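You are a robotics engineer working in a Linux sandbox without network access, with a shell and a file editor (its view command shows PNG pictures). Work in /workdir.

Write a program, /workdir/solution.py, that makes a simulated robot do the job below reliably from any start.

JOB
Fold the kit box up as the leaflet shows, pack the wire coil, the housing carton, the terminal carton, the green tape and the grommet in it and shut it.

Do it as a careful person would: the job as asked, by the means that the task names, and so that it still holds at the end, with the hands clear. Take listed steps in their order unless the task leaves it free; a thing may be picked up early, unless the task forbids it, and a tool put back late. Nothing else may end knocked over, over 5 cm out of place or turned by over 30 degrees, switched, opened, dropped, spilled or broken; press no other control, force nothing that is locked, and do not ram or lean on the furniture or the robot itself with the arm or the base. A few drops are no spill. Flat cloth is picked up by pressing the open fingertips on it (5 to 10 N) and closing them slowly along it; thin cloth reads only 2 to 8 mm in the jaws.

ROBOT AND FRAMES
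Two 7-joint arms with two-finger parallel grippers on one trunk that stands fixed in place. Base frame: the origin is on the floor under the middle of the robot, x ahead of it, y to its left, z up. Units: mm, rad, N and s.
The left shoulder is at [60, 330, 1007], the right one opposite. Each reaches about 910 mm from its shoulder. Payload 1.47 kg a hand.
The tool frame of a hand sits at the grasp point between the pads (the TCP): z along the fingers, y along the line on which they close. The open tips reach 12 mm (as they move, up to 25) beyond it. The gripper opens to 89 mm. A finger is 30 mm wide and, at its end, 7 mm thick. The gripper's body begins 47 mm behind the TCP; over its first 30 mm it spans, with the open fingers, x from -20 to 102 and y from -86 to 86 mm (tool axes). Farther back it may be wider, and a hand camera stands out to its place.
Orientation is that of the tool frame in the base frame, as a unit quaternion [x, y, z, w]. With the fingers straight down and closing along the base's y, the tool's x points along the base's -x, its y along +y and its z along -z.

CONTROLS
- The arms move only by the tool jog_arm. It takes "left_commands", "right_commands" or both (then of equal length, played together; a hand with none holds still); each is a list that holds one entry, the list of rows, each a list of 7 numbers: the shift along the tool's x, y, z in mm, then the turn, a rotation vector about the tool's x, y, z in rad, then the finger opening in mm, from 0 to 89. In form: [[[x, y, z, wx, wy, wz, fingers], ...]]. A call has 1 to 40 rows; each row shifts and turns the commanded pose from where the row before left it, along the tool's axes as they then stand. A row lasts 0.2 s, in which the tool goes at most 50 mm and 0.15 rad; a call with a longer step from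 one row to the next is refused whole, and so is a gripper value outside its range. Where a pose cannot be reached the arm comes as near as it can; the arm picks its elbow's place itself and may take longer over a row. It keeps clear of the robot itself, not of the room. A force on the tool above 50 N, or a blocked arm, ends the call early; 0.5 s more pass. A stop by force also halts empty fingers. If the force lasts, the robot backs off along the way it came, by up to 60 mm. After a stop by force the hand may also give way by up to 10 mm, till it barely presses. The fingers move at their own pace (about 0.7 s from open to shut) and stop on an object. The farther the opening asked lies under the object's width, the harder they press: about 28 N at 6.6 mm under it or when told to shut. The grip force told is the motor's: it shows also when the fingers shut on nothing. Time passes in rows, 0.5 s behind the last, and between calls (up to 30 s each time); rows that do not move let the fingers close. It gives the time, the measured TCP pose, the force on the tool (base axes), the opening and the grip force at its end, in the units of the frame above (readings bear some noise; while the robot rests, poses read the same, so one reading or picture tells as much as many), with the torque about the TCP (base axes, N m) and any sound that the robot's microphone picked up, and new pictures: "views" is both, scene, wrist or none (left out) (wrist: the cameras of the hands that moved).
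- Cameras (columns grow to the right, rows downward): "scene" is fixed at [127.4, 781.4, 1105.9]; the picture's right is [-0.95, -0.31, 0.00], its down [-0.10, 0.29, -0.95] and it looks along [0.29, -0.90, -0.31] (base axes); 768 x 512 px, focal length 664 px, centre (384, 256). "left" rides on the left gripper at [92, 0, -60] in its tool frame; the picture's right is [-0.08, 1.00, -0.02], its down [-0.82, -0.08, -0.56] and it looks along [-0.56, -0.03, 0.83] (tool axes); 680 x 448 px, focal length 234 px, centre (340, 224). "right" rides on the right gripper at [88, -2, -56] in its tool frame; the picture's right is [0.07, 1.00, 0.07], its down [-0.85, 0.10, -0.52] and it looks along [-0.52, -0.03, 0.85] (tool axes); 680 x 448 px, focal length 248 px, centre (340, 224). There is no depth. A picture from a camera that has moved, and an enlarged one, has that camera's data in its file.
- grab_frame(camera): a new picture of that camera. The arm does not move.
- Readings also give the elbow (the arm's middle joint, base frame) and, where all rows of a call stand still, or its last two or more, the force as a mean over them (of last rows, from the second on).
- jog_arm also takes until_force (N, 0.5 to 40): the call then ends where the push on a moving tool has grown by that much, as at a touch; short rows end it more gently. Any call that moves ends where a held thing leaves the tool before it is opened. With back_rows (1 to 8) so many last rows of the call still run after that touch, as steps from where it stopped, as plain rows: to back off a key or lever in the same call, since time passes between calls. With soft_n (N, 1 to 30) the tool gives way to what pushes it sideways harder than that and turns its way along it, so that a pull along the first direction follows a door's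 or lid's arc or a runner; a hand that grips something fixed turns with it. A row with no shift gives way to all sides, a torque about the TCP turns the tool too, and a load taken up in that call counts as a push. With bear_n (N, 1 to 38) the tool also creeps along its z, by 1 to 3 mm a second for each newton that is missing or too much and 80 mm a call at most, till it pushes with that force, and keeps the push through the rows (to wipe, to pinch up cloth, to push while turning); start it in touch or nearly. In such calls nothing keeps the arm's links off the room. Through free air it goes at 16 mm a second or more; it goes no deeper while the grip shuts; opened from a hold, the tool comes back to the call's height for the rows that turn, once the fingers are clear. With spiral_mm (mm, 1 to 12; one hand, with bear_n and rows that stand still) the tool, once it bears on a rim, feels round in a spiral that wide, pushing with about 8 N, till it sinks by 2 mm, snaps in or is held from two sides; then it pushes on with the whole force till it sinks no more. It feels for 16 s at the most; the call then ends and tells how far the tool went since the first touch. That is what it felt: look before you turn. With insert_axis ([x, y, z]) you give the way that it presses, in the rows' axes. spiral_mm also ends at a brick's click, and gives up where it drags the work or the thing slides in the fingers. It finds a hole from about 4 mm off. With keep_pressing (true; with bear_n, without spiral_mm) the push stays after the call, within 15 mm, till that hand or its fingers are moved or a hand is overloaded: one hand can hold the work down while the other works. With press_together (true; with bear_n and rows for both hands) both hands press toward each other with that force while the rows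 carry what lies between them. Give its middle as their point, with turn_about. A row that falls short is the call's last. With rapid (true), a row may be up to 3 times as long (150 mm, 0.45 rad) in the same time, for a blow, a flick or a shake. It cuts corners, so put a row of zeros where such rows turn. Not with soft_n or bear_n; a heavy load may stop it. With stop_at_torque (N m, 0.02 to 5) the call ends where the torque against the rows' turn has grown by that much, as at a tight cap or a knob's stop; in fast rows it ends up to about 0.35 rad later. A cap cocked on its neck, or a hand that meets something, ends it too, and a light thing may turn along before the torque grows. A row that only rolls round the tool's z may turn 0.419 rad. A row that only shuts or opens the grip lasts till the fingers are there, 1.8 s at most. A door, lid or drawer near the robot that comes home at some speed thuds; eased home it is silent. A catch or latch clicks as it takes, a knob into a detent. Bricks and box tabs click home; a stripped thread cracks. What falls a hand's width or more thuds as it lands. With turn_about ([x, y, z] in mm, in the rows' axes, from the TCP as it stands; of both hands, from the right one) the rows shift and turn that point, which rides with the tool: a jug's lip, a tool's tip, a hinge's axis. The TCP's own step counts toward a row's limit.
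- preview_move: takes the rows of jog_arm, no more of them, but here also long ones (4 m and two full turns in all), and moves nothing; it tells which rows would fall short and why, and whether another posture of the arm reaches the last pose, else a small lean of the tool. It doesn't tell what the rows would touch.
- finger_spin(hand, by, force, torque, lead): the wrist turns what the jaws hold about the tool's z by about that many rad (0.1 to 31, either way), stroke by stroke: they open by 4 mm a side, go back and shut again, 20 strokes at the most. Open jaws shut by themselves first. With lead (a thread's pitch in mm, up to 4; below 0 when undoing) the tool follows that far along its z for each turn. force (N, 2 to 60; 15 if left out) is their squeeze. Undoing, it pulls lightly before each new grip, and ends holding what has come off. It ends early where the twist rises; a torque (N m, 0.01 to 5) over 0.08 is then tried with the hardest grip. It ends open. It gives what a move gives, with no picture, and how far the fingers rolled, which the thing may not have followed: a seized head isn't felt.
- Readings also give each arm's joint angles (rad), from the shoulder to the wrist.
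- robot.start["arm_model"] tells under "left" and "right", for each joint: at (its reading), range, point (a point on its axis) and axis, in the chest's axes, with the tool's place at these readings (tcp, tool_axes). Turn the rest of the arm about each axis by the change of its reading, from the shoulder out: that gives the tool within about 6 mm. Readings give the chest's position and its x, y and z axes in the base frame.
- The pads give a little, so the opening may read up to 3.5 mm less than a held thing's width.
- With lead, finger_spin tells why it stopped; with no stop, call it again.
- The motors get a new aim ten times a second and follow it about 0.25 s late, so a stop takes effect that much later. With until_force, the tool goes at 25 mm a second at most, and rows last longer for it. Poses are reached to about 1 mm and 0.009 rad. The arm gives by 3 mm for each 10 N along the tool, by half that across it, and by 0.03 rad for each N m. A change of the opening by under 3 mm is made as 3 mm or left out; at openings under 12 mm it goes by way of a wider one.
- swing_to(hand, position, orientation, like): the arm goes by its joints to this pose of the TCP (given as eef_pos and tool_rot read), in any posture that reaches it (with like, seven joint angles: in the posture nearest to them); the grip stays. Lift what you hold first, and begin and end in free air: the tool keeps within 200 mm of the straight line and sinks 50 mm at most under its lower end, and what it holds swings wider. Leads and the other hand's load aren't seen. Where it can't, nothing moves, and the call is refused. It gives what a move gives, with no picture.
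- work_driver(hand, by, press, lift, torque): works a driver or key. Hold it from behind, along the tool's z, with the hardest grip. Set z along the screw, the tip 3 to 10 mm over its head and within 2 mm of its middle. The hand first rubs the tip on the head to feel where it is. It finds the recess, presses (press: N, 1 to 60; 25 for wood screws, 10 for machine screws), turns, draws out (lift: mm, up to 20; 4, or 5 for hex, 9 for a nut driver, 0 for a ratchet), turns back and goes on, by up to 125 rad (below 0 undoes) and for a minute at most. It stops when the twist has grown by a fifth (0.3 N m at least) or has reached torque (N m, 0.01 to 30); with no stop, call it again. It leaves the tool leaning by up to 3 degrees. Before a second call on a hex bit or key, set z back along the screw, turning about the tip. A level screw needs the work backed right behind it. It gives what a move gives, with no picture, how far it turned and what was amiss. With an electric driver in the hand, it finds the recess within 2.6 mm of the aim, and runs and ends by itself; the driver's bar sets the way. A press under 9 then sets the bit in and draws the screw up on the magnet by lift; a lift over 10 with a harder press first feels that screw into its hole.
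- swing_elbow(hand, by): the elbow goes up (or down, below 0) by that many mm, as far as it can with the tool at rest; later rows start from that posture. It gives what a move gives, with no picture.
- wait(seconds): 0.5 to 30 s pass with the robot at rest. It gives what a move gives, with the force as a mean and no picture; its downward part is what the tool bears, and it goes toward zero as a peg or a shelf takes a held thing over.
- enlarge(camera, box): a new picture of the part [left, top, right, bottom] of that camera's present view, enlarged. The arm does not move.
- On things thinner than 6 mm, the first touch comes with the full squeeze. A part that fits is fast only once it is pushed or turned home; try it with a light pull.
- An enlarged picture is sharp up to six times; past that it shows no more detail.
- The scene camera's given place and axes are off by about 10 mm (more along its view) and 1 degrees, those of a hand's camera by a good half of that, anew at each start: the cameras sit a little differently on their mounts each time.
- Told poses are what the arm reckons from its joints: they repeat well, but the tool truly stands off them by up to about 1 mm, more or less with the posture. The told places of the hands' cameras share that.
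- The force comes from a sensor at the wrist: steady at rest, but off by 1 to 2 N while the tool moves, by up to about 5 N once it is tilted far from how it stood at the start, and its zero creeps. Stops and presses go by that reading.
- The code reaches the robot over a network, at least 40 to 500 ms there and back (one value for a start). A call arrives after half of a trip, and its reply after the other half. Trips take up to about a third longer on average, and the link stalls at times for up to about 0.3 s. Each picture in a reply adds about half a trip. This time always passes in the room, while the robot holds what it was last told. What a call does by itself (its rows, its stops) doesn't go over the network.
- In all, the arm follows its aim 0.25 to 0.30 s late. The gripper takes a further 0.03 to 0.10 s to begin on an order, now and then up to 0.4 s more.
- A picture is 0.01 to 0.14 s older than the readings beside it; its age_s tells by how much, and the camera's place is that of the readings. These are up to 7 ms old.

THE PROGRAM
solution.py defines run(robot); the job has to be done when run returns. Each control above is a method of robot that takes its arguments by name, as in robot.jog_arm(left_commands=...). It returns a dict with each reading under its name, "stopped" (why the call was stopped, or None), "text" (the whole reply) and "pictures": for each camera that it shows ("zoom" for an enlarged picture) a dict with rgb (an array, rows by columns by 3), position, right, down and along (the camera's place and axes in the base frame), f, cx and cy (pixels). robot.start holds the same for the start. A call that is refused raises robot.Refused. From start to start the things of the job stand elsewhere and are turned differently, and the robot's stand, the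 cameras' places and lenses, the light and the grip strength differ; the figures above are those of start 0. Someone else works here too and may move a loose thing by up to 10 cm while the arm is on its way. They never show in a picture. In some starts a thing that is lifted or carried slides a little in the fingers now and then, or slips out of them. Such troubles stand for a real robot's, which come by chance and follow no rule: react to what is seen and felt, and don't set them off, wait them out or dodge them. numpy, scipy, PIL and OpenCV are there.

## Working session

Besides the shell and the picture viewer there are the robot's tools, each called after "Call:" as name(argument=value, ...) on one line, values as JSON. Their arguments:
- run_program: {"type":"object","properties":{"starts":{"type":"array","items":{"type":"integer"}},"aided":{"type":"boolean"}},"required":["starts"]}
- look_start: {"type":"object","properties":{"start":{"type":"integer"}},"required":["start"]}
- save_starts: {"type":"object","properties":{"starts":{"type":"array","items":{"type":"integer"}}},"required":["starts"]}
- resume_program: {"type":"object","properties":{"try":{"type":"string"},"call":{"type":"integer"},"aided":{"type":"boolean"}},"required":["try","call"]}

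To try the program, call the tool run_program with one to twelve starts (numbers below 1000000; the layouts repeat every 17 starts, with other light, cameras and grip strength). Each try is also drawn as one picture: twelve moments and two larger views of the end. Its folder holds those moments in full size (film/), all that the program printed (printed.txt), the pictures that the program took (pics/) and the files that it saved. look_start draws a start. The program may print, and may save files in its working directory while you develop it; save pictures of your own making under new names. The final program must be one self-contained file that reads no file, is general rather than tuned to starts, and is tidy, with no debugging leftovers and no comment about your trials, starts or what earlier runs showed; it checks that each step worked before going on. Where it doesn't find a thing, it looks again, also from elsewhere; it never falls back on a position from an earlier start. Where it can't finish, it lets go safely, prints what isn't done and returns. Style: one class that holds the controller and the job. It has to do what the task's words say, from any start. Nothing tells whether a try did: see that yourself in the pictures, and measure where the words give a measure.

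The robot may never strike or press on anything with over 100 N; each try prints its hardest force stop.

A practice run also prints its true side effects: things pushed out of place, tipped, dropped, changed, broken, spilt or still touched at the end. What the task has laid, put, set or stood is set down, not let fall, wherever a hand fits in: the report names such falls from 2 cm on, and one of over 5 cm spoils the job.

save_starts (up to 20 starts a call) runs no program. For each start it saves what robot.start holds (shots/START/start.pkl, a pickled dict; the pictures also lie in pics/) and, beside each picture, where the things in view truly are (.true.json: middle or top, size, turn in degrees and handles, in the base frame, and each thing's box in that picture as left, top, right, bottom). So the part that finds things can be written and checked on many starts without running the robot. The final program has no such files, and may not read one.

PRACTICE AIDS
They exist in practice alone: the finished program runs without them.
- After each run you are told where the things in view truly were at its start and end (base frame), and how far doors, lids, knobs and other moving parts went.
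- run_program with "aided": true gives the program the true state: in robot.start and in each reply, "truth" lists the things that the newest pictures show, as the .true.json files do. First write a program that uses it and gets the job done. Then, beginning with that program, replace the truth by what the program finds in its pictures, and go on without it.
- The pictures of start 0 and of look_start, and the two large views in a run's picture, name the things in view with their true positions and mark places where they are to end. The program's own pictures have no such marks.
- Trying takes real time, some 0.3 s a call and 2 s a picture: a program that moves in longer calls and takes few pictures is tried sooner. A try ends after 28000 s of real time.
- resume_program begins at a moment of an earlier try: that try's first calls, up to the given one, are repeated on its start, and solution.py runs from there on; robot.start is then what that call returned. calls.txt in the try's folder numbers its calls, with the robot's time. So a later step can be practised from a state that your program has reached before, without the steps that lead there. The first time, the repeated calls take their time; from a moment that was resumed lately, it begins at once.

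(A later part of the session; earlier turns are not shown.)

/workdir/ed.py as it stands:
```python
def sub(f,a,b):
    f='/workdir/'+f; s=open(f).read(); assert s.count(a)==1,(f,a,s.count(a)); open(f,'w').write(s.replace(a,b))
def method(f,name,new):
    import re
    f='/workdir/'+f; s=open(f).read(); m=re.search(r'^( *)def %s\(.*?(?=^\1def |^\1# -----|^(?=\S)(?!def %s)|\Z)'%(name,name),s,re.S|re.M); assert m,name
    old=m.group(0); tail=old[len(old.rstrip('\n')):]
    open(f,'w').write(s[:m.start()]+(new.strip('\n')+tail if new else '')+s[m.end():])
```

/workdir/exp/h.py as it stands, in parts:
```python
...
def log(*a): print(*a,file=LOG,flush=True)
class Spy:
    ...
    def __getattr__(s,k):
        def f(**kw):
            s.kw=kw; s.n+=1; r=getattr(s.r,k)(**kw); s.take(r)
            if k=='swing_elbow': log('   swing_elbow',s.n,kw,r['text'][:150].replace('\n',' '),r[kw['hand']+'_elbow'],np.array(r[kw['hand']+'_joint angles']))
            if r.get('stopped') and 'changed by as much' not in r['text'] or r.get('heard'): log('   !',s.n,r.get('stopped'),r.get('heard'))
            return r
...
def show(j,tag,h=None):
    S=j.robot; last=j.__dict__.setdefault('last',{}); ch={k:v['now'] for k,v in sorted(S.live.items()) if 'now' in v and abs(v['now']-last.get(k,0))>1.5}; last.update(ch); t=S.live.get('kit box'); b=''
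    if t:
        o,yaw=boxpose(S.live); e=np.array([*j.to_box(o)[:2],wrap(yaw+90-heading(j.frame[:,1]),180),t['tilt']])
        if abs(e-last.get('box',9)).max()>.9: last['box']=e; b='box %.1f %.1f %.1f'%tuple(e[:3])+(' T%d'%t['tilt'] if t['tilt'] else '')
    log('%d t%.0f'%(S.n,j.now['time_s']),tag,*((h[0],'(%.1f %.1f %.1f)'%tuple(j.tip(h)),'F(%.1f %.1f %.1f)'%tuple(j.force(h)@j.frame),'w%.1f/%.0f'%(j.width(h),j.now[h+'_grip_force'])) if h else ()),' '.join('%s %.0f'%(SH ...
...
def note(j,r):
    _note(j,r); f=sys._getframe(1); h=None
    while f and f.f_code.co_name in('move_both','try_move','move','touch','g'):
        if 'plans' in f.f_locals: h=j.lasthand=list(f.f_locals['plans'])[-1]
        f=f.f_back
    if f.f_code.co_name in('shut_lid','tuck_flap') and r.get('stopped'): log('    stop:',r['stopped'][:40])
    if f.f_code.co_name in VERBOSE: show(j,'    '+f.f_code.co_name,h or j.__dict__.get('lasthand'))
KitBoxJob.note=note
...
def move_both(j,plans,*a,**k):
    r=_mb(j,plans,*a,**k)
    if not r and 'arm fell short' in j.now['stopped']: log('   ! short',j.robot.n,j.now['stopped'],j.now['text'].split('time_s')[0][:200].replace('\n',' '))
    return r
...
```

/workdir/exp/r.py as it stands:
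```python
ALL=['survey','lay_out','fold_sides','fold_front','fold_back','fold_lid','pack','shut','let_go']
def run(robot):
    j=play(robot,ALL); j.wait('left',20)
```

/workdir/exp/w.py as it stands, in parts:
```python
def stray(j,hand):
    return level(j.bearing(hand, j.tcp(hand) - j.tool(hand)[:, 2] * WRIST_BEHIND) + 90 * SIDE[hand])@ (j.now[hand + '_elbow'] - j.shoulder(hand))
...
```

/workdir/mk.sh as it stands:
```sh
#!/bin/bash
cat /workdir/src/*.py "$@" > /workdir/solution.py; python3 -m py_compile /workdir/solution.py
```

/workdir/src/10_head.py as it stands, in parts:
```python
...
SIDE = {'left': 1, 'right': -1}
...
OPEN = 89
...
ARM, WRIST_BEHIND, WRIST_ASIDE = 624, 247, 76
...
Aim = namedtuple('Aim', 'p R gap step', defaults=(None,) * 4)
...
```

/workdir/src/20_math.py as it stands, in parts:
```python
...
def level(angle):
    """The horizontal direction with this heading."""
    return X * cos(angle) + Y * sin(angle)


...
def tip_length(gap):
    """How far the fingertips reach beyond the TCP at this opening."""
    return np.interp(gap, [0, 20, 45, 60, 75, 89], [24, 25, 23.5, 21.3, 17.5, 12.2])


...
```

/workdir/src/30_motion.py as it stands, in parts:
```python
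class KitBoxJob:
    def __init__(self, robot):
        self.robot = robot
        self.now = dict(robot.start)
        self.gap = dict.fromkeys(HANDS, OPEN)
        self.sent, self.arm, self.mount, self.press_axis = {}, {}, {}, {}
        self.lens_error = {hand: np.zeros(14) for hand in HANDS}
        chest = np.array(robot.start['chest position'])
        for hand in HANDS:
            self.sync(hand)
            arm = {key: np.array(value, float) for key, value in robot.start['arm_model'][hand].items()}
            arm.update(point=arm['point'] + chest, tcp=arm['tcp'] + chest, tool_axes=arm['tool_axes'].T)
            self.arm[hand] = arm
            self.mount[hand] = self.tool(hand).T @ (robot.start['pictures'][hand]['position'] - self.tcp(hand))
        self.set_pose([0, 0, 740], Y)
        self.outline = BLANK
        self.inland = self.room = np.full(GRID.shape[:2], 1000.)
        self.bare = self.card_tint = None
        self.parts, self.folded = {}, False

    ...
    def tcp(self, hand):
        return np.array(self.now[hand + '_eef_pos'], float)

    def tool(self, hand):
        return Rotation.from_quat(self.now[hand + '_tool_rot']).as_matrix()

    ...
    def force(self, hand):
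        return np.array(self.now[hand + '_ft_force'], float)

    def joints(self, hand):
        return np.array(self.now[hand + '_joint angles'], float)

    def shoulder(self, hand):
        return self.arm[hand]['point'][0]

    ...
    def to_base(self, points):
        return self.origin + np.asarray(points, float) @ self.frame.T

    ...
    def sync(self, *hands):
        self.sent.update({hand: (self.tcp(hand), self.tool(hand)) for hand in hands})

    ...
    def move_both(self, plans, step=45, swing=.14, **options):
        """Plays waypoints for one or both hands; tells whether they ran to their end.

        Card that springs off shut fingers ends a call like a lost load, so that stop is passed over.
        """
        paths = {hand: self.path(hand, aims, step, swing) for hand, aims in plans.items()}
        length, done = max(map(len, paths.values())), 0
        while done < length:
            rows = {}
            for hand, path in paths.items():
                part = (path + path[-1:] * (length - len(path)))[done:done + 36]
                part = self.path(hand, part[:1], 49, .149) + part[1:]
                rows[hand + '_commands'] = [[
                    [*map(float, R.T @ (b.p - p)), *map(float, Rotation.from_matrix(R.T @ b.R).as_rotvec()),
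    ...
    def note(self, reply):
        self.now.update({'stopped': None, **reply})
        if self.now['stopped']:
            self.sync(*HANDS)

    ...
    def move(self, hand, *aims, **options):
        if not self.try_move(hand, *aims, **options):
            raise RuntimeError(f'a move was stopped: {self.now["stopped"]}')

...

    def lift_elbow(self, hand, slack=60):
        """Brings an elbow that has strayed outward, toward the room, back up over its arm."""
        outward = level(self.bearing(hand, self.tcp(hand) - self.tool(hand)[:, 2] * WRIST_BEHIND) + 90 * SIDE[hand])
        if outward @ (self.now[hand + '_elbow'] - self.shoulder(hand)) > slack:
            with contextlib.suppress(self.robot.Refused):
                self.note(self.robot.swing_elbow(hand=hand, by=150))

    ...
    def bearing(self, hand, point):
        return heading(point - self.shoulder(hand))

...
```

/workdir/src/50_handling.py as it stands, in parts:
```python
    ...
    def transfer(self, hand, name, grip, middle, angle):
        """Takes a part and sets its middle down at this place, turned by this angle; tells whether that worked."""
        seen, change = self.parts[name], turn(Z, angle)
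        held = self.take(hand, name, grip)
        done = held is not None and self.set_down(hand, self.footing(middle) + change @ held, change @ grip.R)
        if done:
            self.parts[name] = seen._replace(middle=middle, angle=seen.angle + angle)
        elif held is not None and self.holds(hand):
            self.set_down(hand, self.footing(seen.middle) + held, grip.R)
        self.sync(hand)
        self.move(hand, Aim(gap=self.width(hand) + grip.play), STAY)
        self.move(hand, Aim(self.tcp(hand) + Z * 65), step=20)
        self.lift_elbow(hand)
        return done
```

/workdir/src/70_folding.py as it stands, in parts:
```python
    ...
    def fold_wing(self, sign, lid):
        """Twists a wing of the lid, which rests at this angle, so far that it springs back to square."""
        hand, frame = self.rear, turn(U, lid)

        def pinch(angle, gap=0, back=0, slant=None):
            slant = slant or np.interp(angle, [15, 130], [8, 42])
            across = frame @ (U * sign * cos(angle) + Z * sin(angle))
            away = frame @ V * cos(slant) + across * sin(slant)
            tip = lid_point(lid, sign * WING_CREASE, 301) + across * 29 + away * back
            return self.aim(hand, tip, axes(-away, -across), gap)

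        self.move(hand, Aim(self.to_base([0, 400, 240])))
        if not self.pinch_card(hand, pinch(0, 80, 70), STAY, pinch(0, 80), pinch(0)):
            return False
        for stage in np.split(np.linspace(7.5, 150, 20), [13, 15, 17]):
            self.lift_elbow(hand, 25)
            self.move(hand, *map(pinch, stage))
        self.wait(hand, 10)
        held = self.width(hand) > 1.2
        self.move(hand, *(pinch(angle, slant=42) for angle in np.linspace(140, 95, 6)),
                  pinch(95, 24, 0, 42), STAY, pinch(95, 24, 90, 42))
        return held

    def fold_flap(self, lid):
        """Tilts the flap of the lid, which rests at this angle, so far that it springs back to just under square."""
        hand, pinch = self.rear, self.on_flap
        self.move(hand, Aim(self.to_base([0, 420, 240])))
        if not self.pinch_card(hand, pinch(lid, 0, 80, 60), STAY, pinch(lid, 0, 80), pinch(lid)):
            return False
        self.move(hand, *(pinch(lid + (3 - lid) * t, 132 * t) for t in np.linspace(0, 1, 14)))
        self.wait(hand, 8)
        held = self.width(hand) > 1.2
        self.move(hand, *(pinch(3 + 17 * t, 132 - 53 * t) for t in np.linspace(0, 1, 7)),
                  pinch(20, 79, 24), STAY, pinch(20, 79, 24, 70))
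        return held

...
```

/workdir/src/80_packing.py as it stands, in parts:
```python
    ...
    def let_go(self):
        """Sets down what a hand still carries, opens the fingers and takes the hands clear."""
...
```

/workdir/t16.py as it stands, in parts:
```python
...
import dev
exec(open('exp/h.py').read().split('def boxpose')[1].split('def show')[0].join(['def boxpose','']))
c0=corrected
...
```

Call:
resume_program(try="078_start64", call=166, aided=true)

```text
start 64: the program ran to its end; ended at 422 s after 18 calls; force stops 0; side effects: kit box front is still touched; kit box inner is still touched; picture: runs/082_start64/film.png
truly, at the start (base frame, mm): kit box middle [620.0, 151.0, 746.0], turned 174.0 degrees; wire coil middle [725.0, -274.0, 753.0]; kit box inside top [619.0, 150.0, 747.0], turned 174.0 degrees; housing carton middle [430.0, 286.0, 759.0], turned -70.0 degrees; terminal carton middle [598.0, 488.0, 757.0], turned -14.0 degrees; green tape middle [662.0, -431.0, 753.0], turned 104.0 degrees; grommet middle [540.0, -267.0, 758.0], turned -113.0 degrees; kit box right lid wing middle [487.0, -79.0, 746.0], turned to 0.0 degrees (shut 90.0, open 0.0); kit box right side middle [503.0, 164.0, 746.0], turned to 0.0 degrees (shut 90.0, open 0.0); kit box right front ear middle [516.0, 285.0, 746.0], turned to -0.0 degrees (shut 90.0, open 0.0); kit box lid flap middle [582.0, -199.0, 746.0], turned to 0.0 degrees (shut 90.0, open 0.0); kit box lid middle [594.0, -87.0, 746.0], turned to 0.0 degrees (shut 90.0, open 0.0); kit box right back ear middle [490.0, 43.0, 746.0], turned to 0.0 degrees (shut 90.0, open 0.0); kit box front wall middle [633.0, 273.0, 746.0], turned to -0.0 degrees (shut 90.0, open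 0.0); kit box back wall middle [607.0, 30.0, 746.0], turned to -0.0 degrees (shut 90.0, open 0.0); kit box wall top middle [636.0, 302.0, 746.0], turned to -0.0 degrees (shut 90.0, open 0.0)
truly, at the end (base frame, mm): kit box middle [509.0, 111.0, 746.0], turned 179.0 degrees; wire coil middle [725.0, -274.0, 753.0]; kit box inside top [509.0, 109.0, 748.0], turned 179.0 degrees; housing carton middle [445.0, 415.0, 759.0], turned -70.0 degrees; terminal carton middle [598.0, 488.0, 757.0], turned -14.0 degrees; kit box front wall middle [511.0, 207.0, 772.0], turned to 89.5 degrees (shut 90.0, open 0.0); kit box inner wall middle [510.0, 201.0, 772.0], turned to 87.3 degrees (shut 90.0, open 0.0); kit box wall top middle [511.0, 204.0, 797.0], turned to 93.2 degrees (shut 90.0, open 0.0); kit box left front ear middle [573.0, 203.0, 772.0], turned to 89.6 degrees (shut 90.0, open 0.0); kit box right side middle [417.0, 112.0, 772.0], turned to 89.7 degrees (shut 90.0, open 0.0); kit box left side middle [600.0, 109.0, 772.0], turned to 89.7 degrees (shut 90.0, open 0.0); kit box lid flap middle [502.0, -204.0, 876.0], turned to -15.3 degrees (shut 90.0, open 0.0); kit box left lid wing middle [592.0, -101.0, 841.0], turned to 88.9 degrees (shut 90.0, open 0.0); kit box lid middle [504.0, -107.0, 822.0], turned to -1.0 degrees (shut 90.0, open 0.0); kit box right back ear middle [444.0, 17.0, 771.0], turned to 87.1 degrees (shut 90.0, open 0.0); kit box left back ear middle [570.0, 14.0, 771.0], turned to 86.6 degrees (shut 90.0, open 0.0)
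truly, parts that move: kit box right lid wing turns from 90 (shut) to 0 (open) degrees: 0 at the start, 0 to 147.8 on the way, 87.9 at the end; kit box right side turns from 90 (shut) to 0 (open) degrees: 0 at the start, 0 to 89.7 on the way, 89.7 at the end; kit box right front ear turns from 90 (shut) to 0 (open) degrees: -0 at the start, -0 to -0 on the way, -0 at the end; kit box lid flap turns from 90 (shut) to 0 (open) degrees: 0 at the start, -30.8 to 0 on the way, -15.3 at the end; kit box lid turns from 90 (shut) to 0 (open) degrees: 0 at the start, -1.1 to 8.8 on the way, -1 at the end; kit box right back ear turns from 90 (shut) to 0 (open) degrees: 0 at the start, 0 to 87.2 on the way, 87.1 at the end; kit box front wall turns from 90 (shut) to 0 (open) degrees: -0 at the start, -0 to 89.9 on the way, 89.5 at the end; kit box back wall turns from 90 (shut) to 0 (open) degrees: -0 at the start, -0 to 34.9 on the way, 33.6 at the end
wings:184 elbow -401@177
```

```bash
cd /workdir && grep -v "elbow\| wait" runs/082_start64/log.txt | cut -c1-150 | head -30
```

```text
166 t368 [-0.4  0.1  0.1  2.2  0.9  1.3 -0.7] y-355 s-0 r (-0.3 358.9 185.9) F(0.1 1.1 0.4) w59.1/0 BW 35 lid -1 
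167 t369 [-0.4  0.1  0.1  2.1  0.9  1.5 -0.7] y-355 s0 r (-0.5 382.4 228.8) F(-0.1 1.3 0.4) w59.1/0  
168 t371 [-0.2 -0.2  0.2  2.8  1.4  1.1 -1. ] y-320 s-10 r (-115.5 268.3 112.9) F(0.2 1.7 0.0) w2.8/25  
169 t374 [-0.4 -0.2  0.6  2.4  0.7  0.9  1.5] y-294 s-36 r (-82.3 252.3 137.6) F(-0.2 -1.6 2.4) w3.1/25 lid 8 rw 97 
170 t376 [-0.4 -0.   0.7  2.3  0.5  1.1  1.8] y-316 s-5 r (-74.8 253.1 136.0) F(-0.8 -0.2 3.0) w3.1/25 rw 111 
171 t376 [-0.4  0.2  0.7  2.1  0.4  1.2  2.1] y-341 s29 r (-67.5 255.8 133.1) F(-0.1 -0.3 2.9) w3.1/25 rw 126 box 1.4 -1.0 0.6
172 t377 [-0.4  0.2  0.7  2.1  0.4  1.2  2.1] y-341 s29 r (-67.6 256.0 132.8) F(0.0 1.2 3.7) w3.1/25  
173 t379 [-0.4  0.5  0.6  1.9  0.3  1.4  2.4] y-371 s59 r (-60.8 262.0 125.3) F(-2.7 4.1 4.7) w3.1/25 lid 4 flap -30 rw 148 box 1.8 -2.0 0.6 T1
174 t389 [-0.4  0.5  0.6  1.9  0.3  1.4  2.4] y-372 s60 r (-60.6 262.3 124.5) F(-1.6 3.1 3.5) w3.1/25  
175 t394 [-0.4 -0.3  0.6  2.3  0.5  1.2  1.6] y-281 s-58 r (-78.5 276.3 224.2) F(-0.2 0.1 0.5) w24.1/0 lid -1 flap -15 rw 88 box 0.8 -1.3 0.2
176 t395 [-0.5 -0.1  0.5  2.1  0.3  1.2  1.5] y-323 s-9 r (-0.1 394.6 215.9) F(0.9 0.3 0.7) w24.1/0  
177 t399 [-0.4  0.7  0.5  1.6  0.7  1.2  2.6] y-401 s50 r (117.2 267.9 113.8) F(-0.3 0.5 0.4) w2.8/24  box 1.2 -0.3 0.1
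178 t400 [-0.2  0.7  0.2  1.6  0.9  1.3  2.6] y-371 s20 r (117.1 268.0 113.4) F(0.1 0.5 0.6) w2.8/24  
179 t404 [-0.1  0.3  0.3  2.   0.5  0.8  1.4] y-327 s14 r (83.7 252.1 138.1) F(0.4 -0.9 1.8) w3.1/25 lw 98 lid 8 
180 t405 [-0.1  0.1  0.4  2.2  0.5  0.5  1.2] y-321 s8 r (76.5 253.4 136.6) F(0.8 -0.9 1.7) w2.8/25 lw 112 
181 t406 [-0.1  0.1  0.5  2.4  0.7  0.3  0.8] y-315 s1 r (69.8 256.2 133.3) F(-0.5 1.1 2.8) w3.1/25 lw 127 box 0.2 -0.9 -0.3
182 t407 [-0.2  0.1  0.6  2.3  1.9  0.2 -0.7] y-316 s-1 r (62.2 262.8 124.0) F(1.9 5.0 3.1) w3.1/25 lw 148 lid 6 flap -31 box -0.5 -1.8 -0.3
183 t418 [-0.2  0.1  0.6  2.3  1.9  0.2 -0.7] y-316 s-1 r (62.1 263.1 123.5) F(1.8 5.0 3.4) w3.1/24 lid 3 
184 t422 [-0.1  0.1  0.3  1.9  0.2  1.   1.6] y-321 s7 r (79.2 277.2 223.5) F(0.3 -0.0 0.1) w24.1/0 lw 89 lid -1 flap -15 box 1.0 -0.9 -0.0
184 t422 == wings  
```

```bash
cd /workdir && cat > /tmp/e.py <<'E'
from ed import *
f='src/70_folding.py'
sub(f,"self.lift_elbow(hand, 25)","self.lift_elbow(hand)")
sub(f,'''        self.move(hand, Aim(self.to_base([0, 420, 240])))
''','''        self.move(hand, Aim(self.to_base([0, 420, 240])))
        self.lift_elbow(hand)
''')
f='src/50_handling.py'
sub(f,"        self.lift_elbow(hand)\n","")
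f='src/30_motion.py'
method(f,'lift_elbow','''    def stray(self, hand):
        """How far an elbow stands outward of its arm, toward the room."""
        outward = level(self.bearing(hand, self.tcp(hand) - self.tool(hand)[:, 2] * WRIST_BEHIND) + 90 * SIDE[hand])
        return outward @ (self.now[hand + '_elbow'] - self.shoulder(hand))

    def lift_elbow(self, hand):
        """Brings an elbow that has strayed back up over its arm; tells whether it came in."""
        before = self.stray(hand)
        if before > 35:
            with contextlib.suppress(self.robot.Refused):
                self.note(self.robot.swing_elbow(hand=hand, by=150))
        return self.stray(hand) < before - 20
''')
sub(f,'''        self.sync(hand)
        floor = [-np.inf, -np.inf, self.origin[2] + height + tip_length(0)]''','''        self.lift_elbow(hand)
        self.sync(hand)
        floor = [-np.inf, -np.inf, self.origin[2] + height + tip_length(0)]''')
sub(f,'''        Card that springs off shut fingers ends a call like a lost load, so that stop is passed over.
''','''        Card that springs off shut fingers ends a call like a lost load, so that stop is passed over.
        A blocked arm goes on only if its elbow can be drawn in.
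''')
sub(f,'''            let_go = re.search(r'row (\\d+).*left the tool', self.now['stopped'] or '')
            if self.now['stopped'] and not let_go:
                return False
            done += int(let_go[1]) if let_go else 36
''','''            self.stop = self.now['stopped']
            halt = re.search(r'row (\\d+).*(left the tool|blocked)', self.stop or '')
            if self.stop and not (halt and (halt[2] != 'blocked' or any([*map(self.lift_elbow, paths)]))):
                return False
            done += int(halt[1]) - (halt[2] == 'blocked') if halt else 36
''')
sub(f,'''f'a move was stopped: {self.now["stopped"]}\'''','''f'a move was stopped: {self.stop}\'''')
sub(f,"self.bare = self.card_tint = None","self.bare = self.card_tint = self.stop = None")
E
PYTHONPATH=/workdir python3 /tmp/e.py; grep -n "stopped" src/*.py | cut -c1-150; sed -n '/def move_both/,/def try_move/p' src/30_motion.py
```

```text
src/30_motion.py:142:                    self.now['stopped'] = f'the {hand} arm fell short by {lag:.0f} mm'
src/30_motion.py:143:            self.stop = self.now['stopped']
src/30_motion.py:151:        self.now.update({'stopped': None, **reply})
src/30_motion.py:152:        if self.now['stopped']:
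src/30_motion.py:160:            raise RuntimeError(f'a move was stopped: {self.stop}')
    def move_both(self, plans, step=45, swing=.14, **options):
        """Plays waypoints for one or both hands; tells whether they ran to their end.

        Card that springs off shut fingers ends a call like a lost load, so that stop is passed over.
        A blocked arm goes on only if its elbow can be drawn in.
        """
        paths = {hand: self.path(hand, aims, step, swing) for hand, aims in plans.items()}
        length, done = max(map(len, paths.values())), 0
        while done < length:
            rows = {}
            for hand, path in paths.items():
                part = (path + path[-1:] * (length - len(path)))[done:done + 36]
                part = self.path(hand, part[:1], 49, .149) + part[1:]
                rows[hand + '_commands'] = [[
                    [*map(float, R.T @ (b.p - p)), *map(float, Rotation.from_matrix(R.T @ b.R).as_rotvec()),
                     float(np.clip(b.gap, 0, OPEN))] for (p, R, *_), b in zip([self.sent[hand]] + part, part)]]
                self.sent[hand], self.gap[hand] = part[-1][:2], part[-1].gap
            count = max(len(own) for own, in rows.values())
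            for own, in rows.values():
                own += [[0] * 6 + own[-1][6:]] * (count - len(own))
            self.note(self.robot.jog_arm(**rows, **options))
            for hand in paths:
                lag = np.linalg.norm(self.tcp(hand) - self.sent[hand][0])
                if 'bear_n' in options:
                    self.sync(hand)
                elif lag > 6 + 1.2 * np.linalg.norm(self.force(hand)):
                    self.sync(hand)
                    self.now['stopped'] = f'the {hand} arm fell short by {lag:.0f} mm'
            self.stop = self.now['stopped']
            halt = re.search(r'row (\d+).*(left the tool|blocked)', self.stop or '')
            if self.stop and not (halt and (halt[2] != 'blocked' or any([*map(self.lift_elbow, paths)]))):
                return False
            done += int(halt[1]) - (halt[2] == 'blocked') if halt else 36
        return True

    def note(self, reply):
        self.now.update({'stopped': None, **reply})
        if self.now['stopped']:
            self.sync(*HANDS)

    def try_move(self, hand, *aims, **options):
```

```bash
cd /workdir && cat > /tmp/e.py <<'E'
from ed import *
f='src/30_motion.py'
method(f,'move_both','''    def jog(self, paths, options):
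        """Sends poses as the rows of one call; returns why it was cut short, if it was."""
        rows = {}
        for hand, path in paths.items():
            path = self.path(hand, path[:1], 49, .149) + path[1:]
            rows[hand + '_commands'] = [[
                [*map(float, R.T @ (b.p - p)), *map(float, Rotation.from_matrix(R.T @ b.R).as_rotvec()),
                 float(np.clip(b.gap, 0, OPEN))] for (p, R, *_), b in zip([self.sent[hand]] + path, path)]]
            self.sent[hand], self.gap[hand] = path[-1][:2], path[-1].gap
        count = max(len(own) for own, in rows.values())
        for own, in rows.values():
            own += [[0] * 6 + own[-1][6:]] * (count - len(own))
        self.note(self.robot.jog_arm(**rows, **options))
        stop = self.now['stopped']
        for hand in paths:
            lag = np.linalg.norm(self.tcp(hand) - self.sent[hand][0])
            if 'bear_n' in options:
                self.sync(hand)
            elif lag > 6 + 1.2 * np.linalg.norm(self.force(hand)):
                self.sync(hand)
                stop = f'the {hand} arm fell short by {lag:.0f} mm'
        return stop

    def move_both(self, plans, step=45, swing=.14, **options):
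        """Plays waypoints for one or both hands; tells whether they ran to their end.

        Card that springs off shut fingers ends a call like a lost load, so that stop is passed over.
        A blocked arm goes on once, if its elbow can be drawn in.
        """
        paths = {hand: self.path(hand, aims, step, swing) for hand, aims in plans.items()}
        length, done, blocked = max(map(len, paths.values())), 0, False
        for path in paths.values():
            path += path[-1:] * (length - len(path))
        while done < length:
            self.stop = self.jog({hand: path[done:done + 36] for hand, path in paths.items()}, options)
            halt = re.search(r'row (\\d+).*(left the tool|blocked)', self.stop or '')
            if not self.stop:
                done += 36
            elif halt and halt[2] == 'left the tool':
                done += int(halt[1])
            elif halt and not blocked and any([self.lift_elbow(hand) for hand in paths]):
                done, blocked = done + int(halt[1]) - 1, True
            else:
                return False
        return True
''')
sub('exp/h.py',"if not r and 'arm fell short' in j.now['stopped']: log('   ! short',j.robot.n,j.now['stopped'],","if not r and 'arm fell short' in j.stop: log('   ! short',j.robot.n,j.stop,")
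sub('exp/h.py',"in('move_both','try_move'","in('jog','move_both','try_move'")
sub('exp/h.py',"if k=='swing_elbow': log('   swing_elbow',s.n,kw,r['text'][:150].replace('\\n',' '),","if k=='swing_elbow': log('   swing',s.n,kw['hand'],")
sub('exp/h.py',"show(j,'    '+f.f_code.co_name,h or","show(j,'    '+f.f_code.co_name+(' %s s%.0f'%(j.joints(j.rear),j.stray(j.rear)) if f.f_code.co_name in('fold_wing','fold_flap') else ''),h or")
E
PYTHONPATH=/workdir python3 /tmp/e.py
./mk.sh exp/h.py exp/r.py; awk 'length>120' src/*.py
```

```text
(no output)
```

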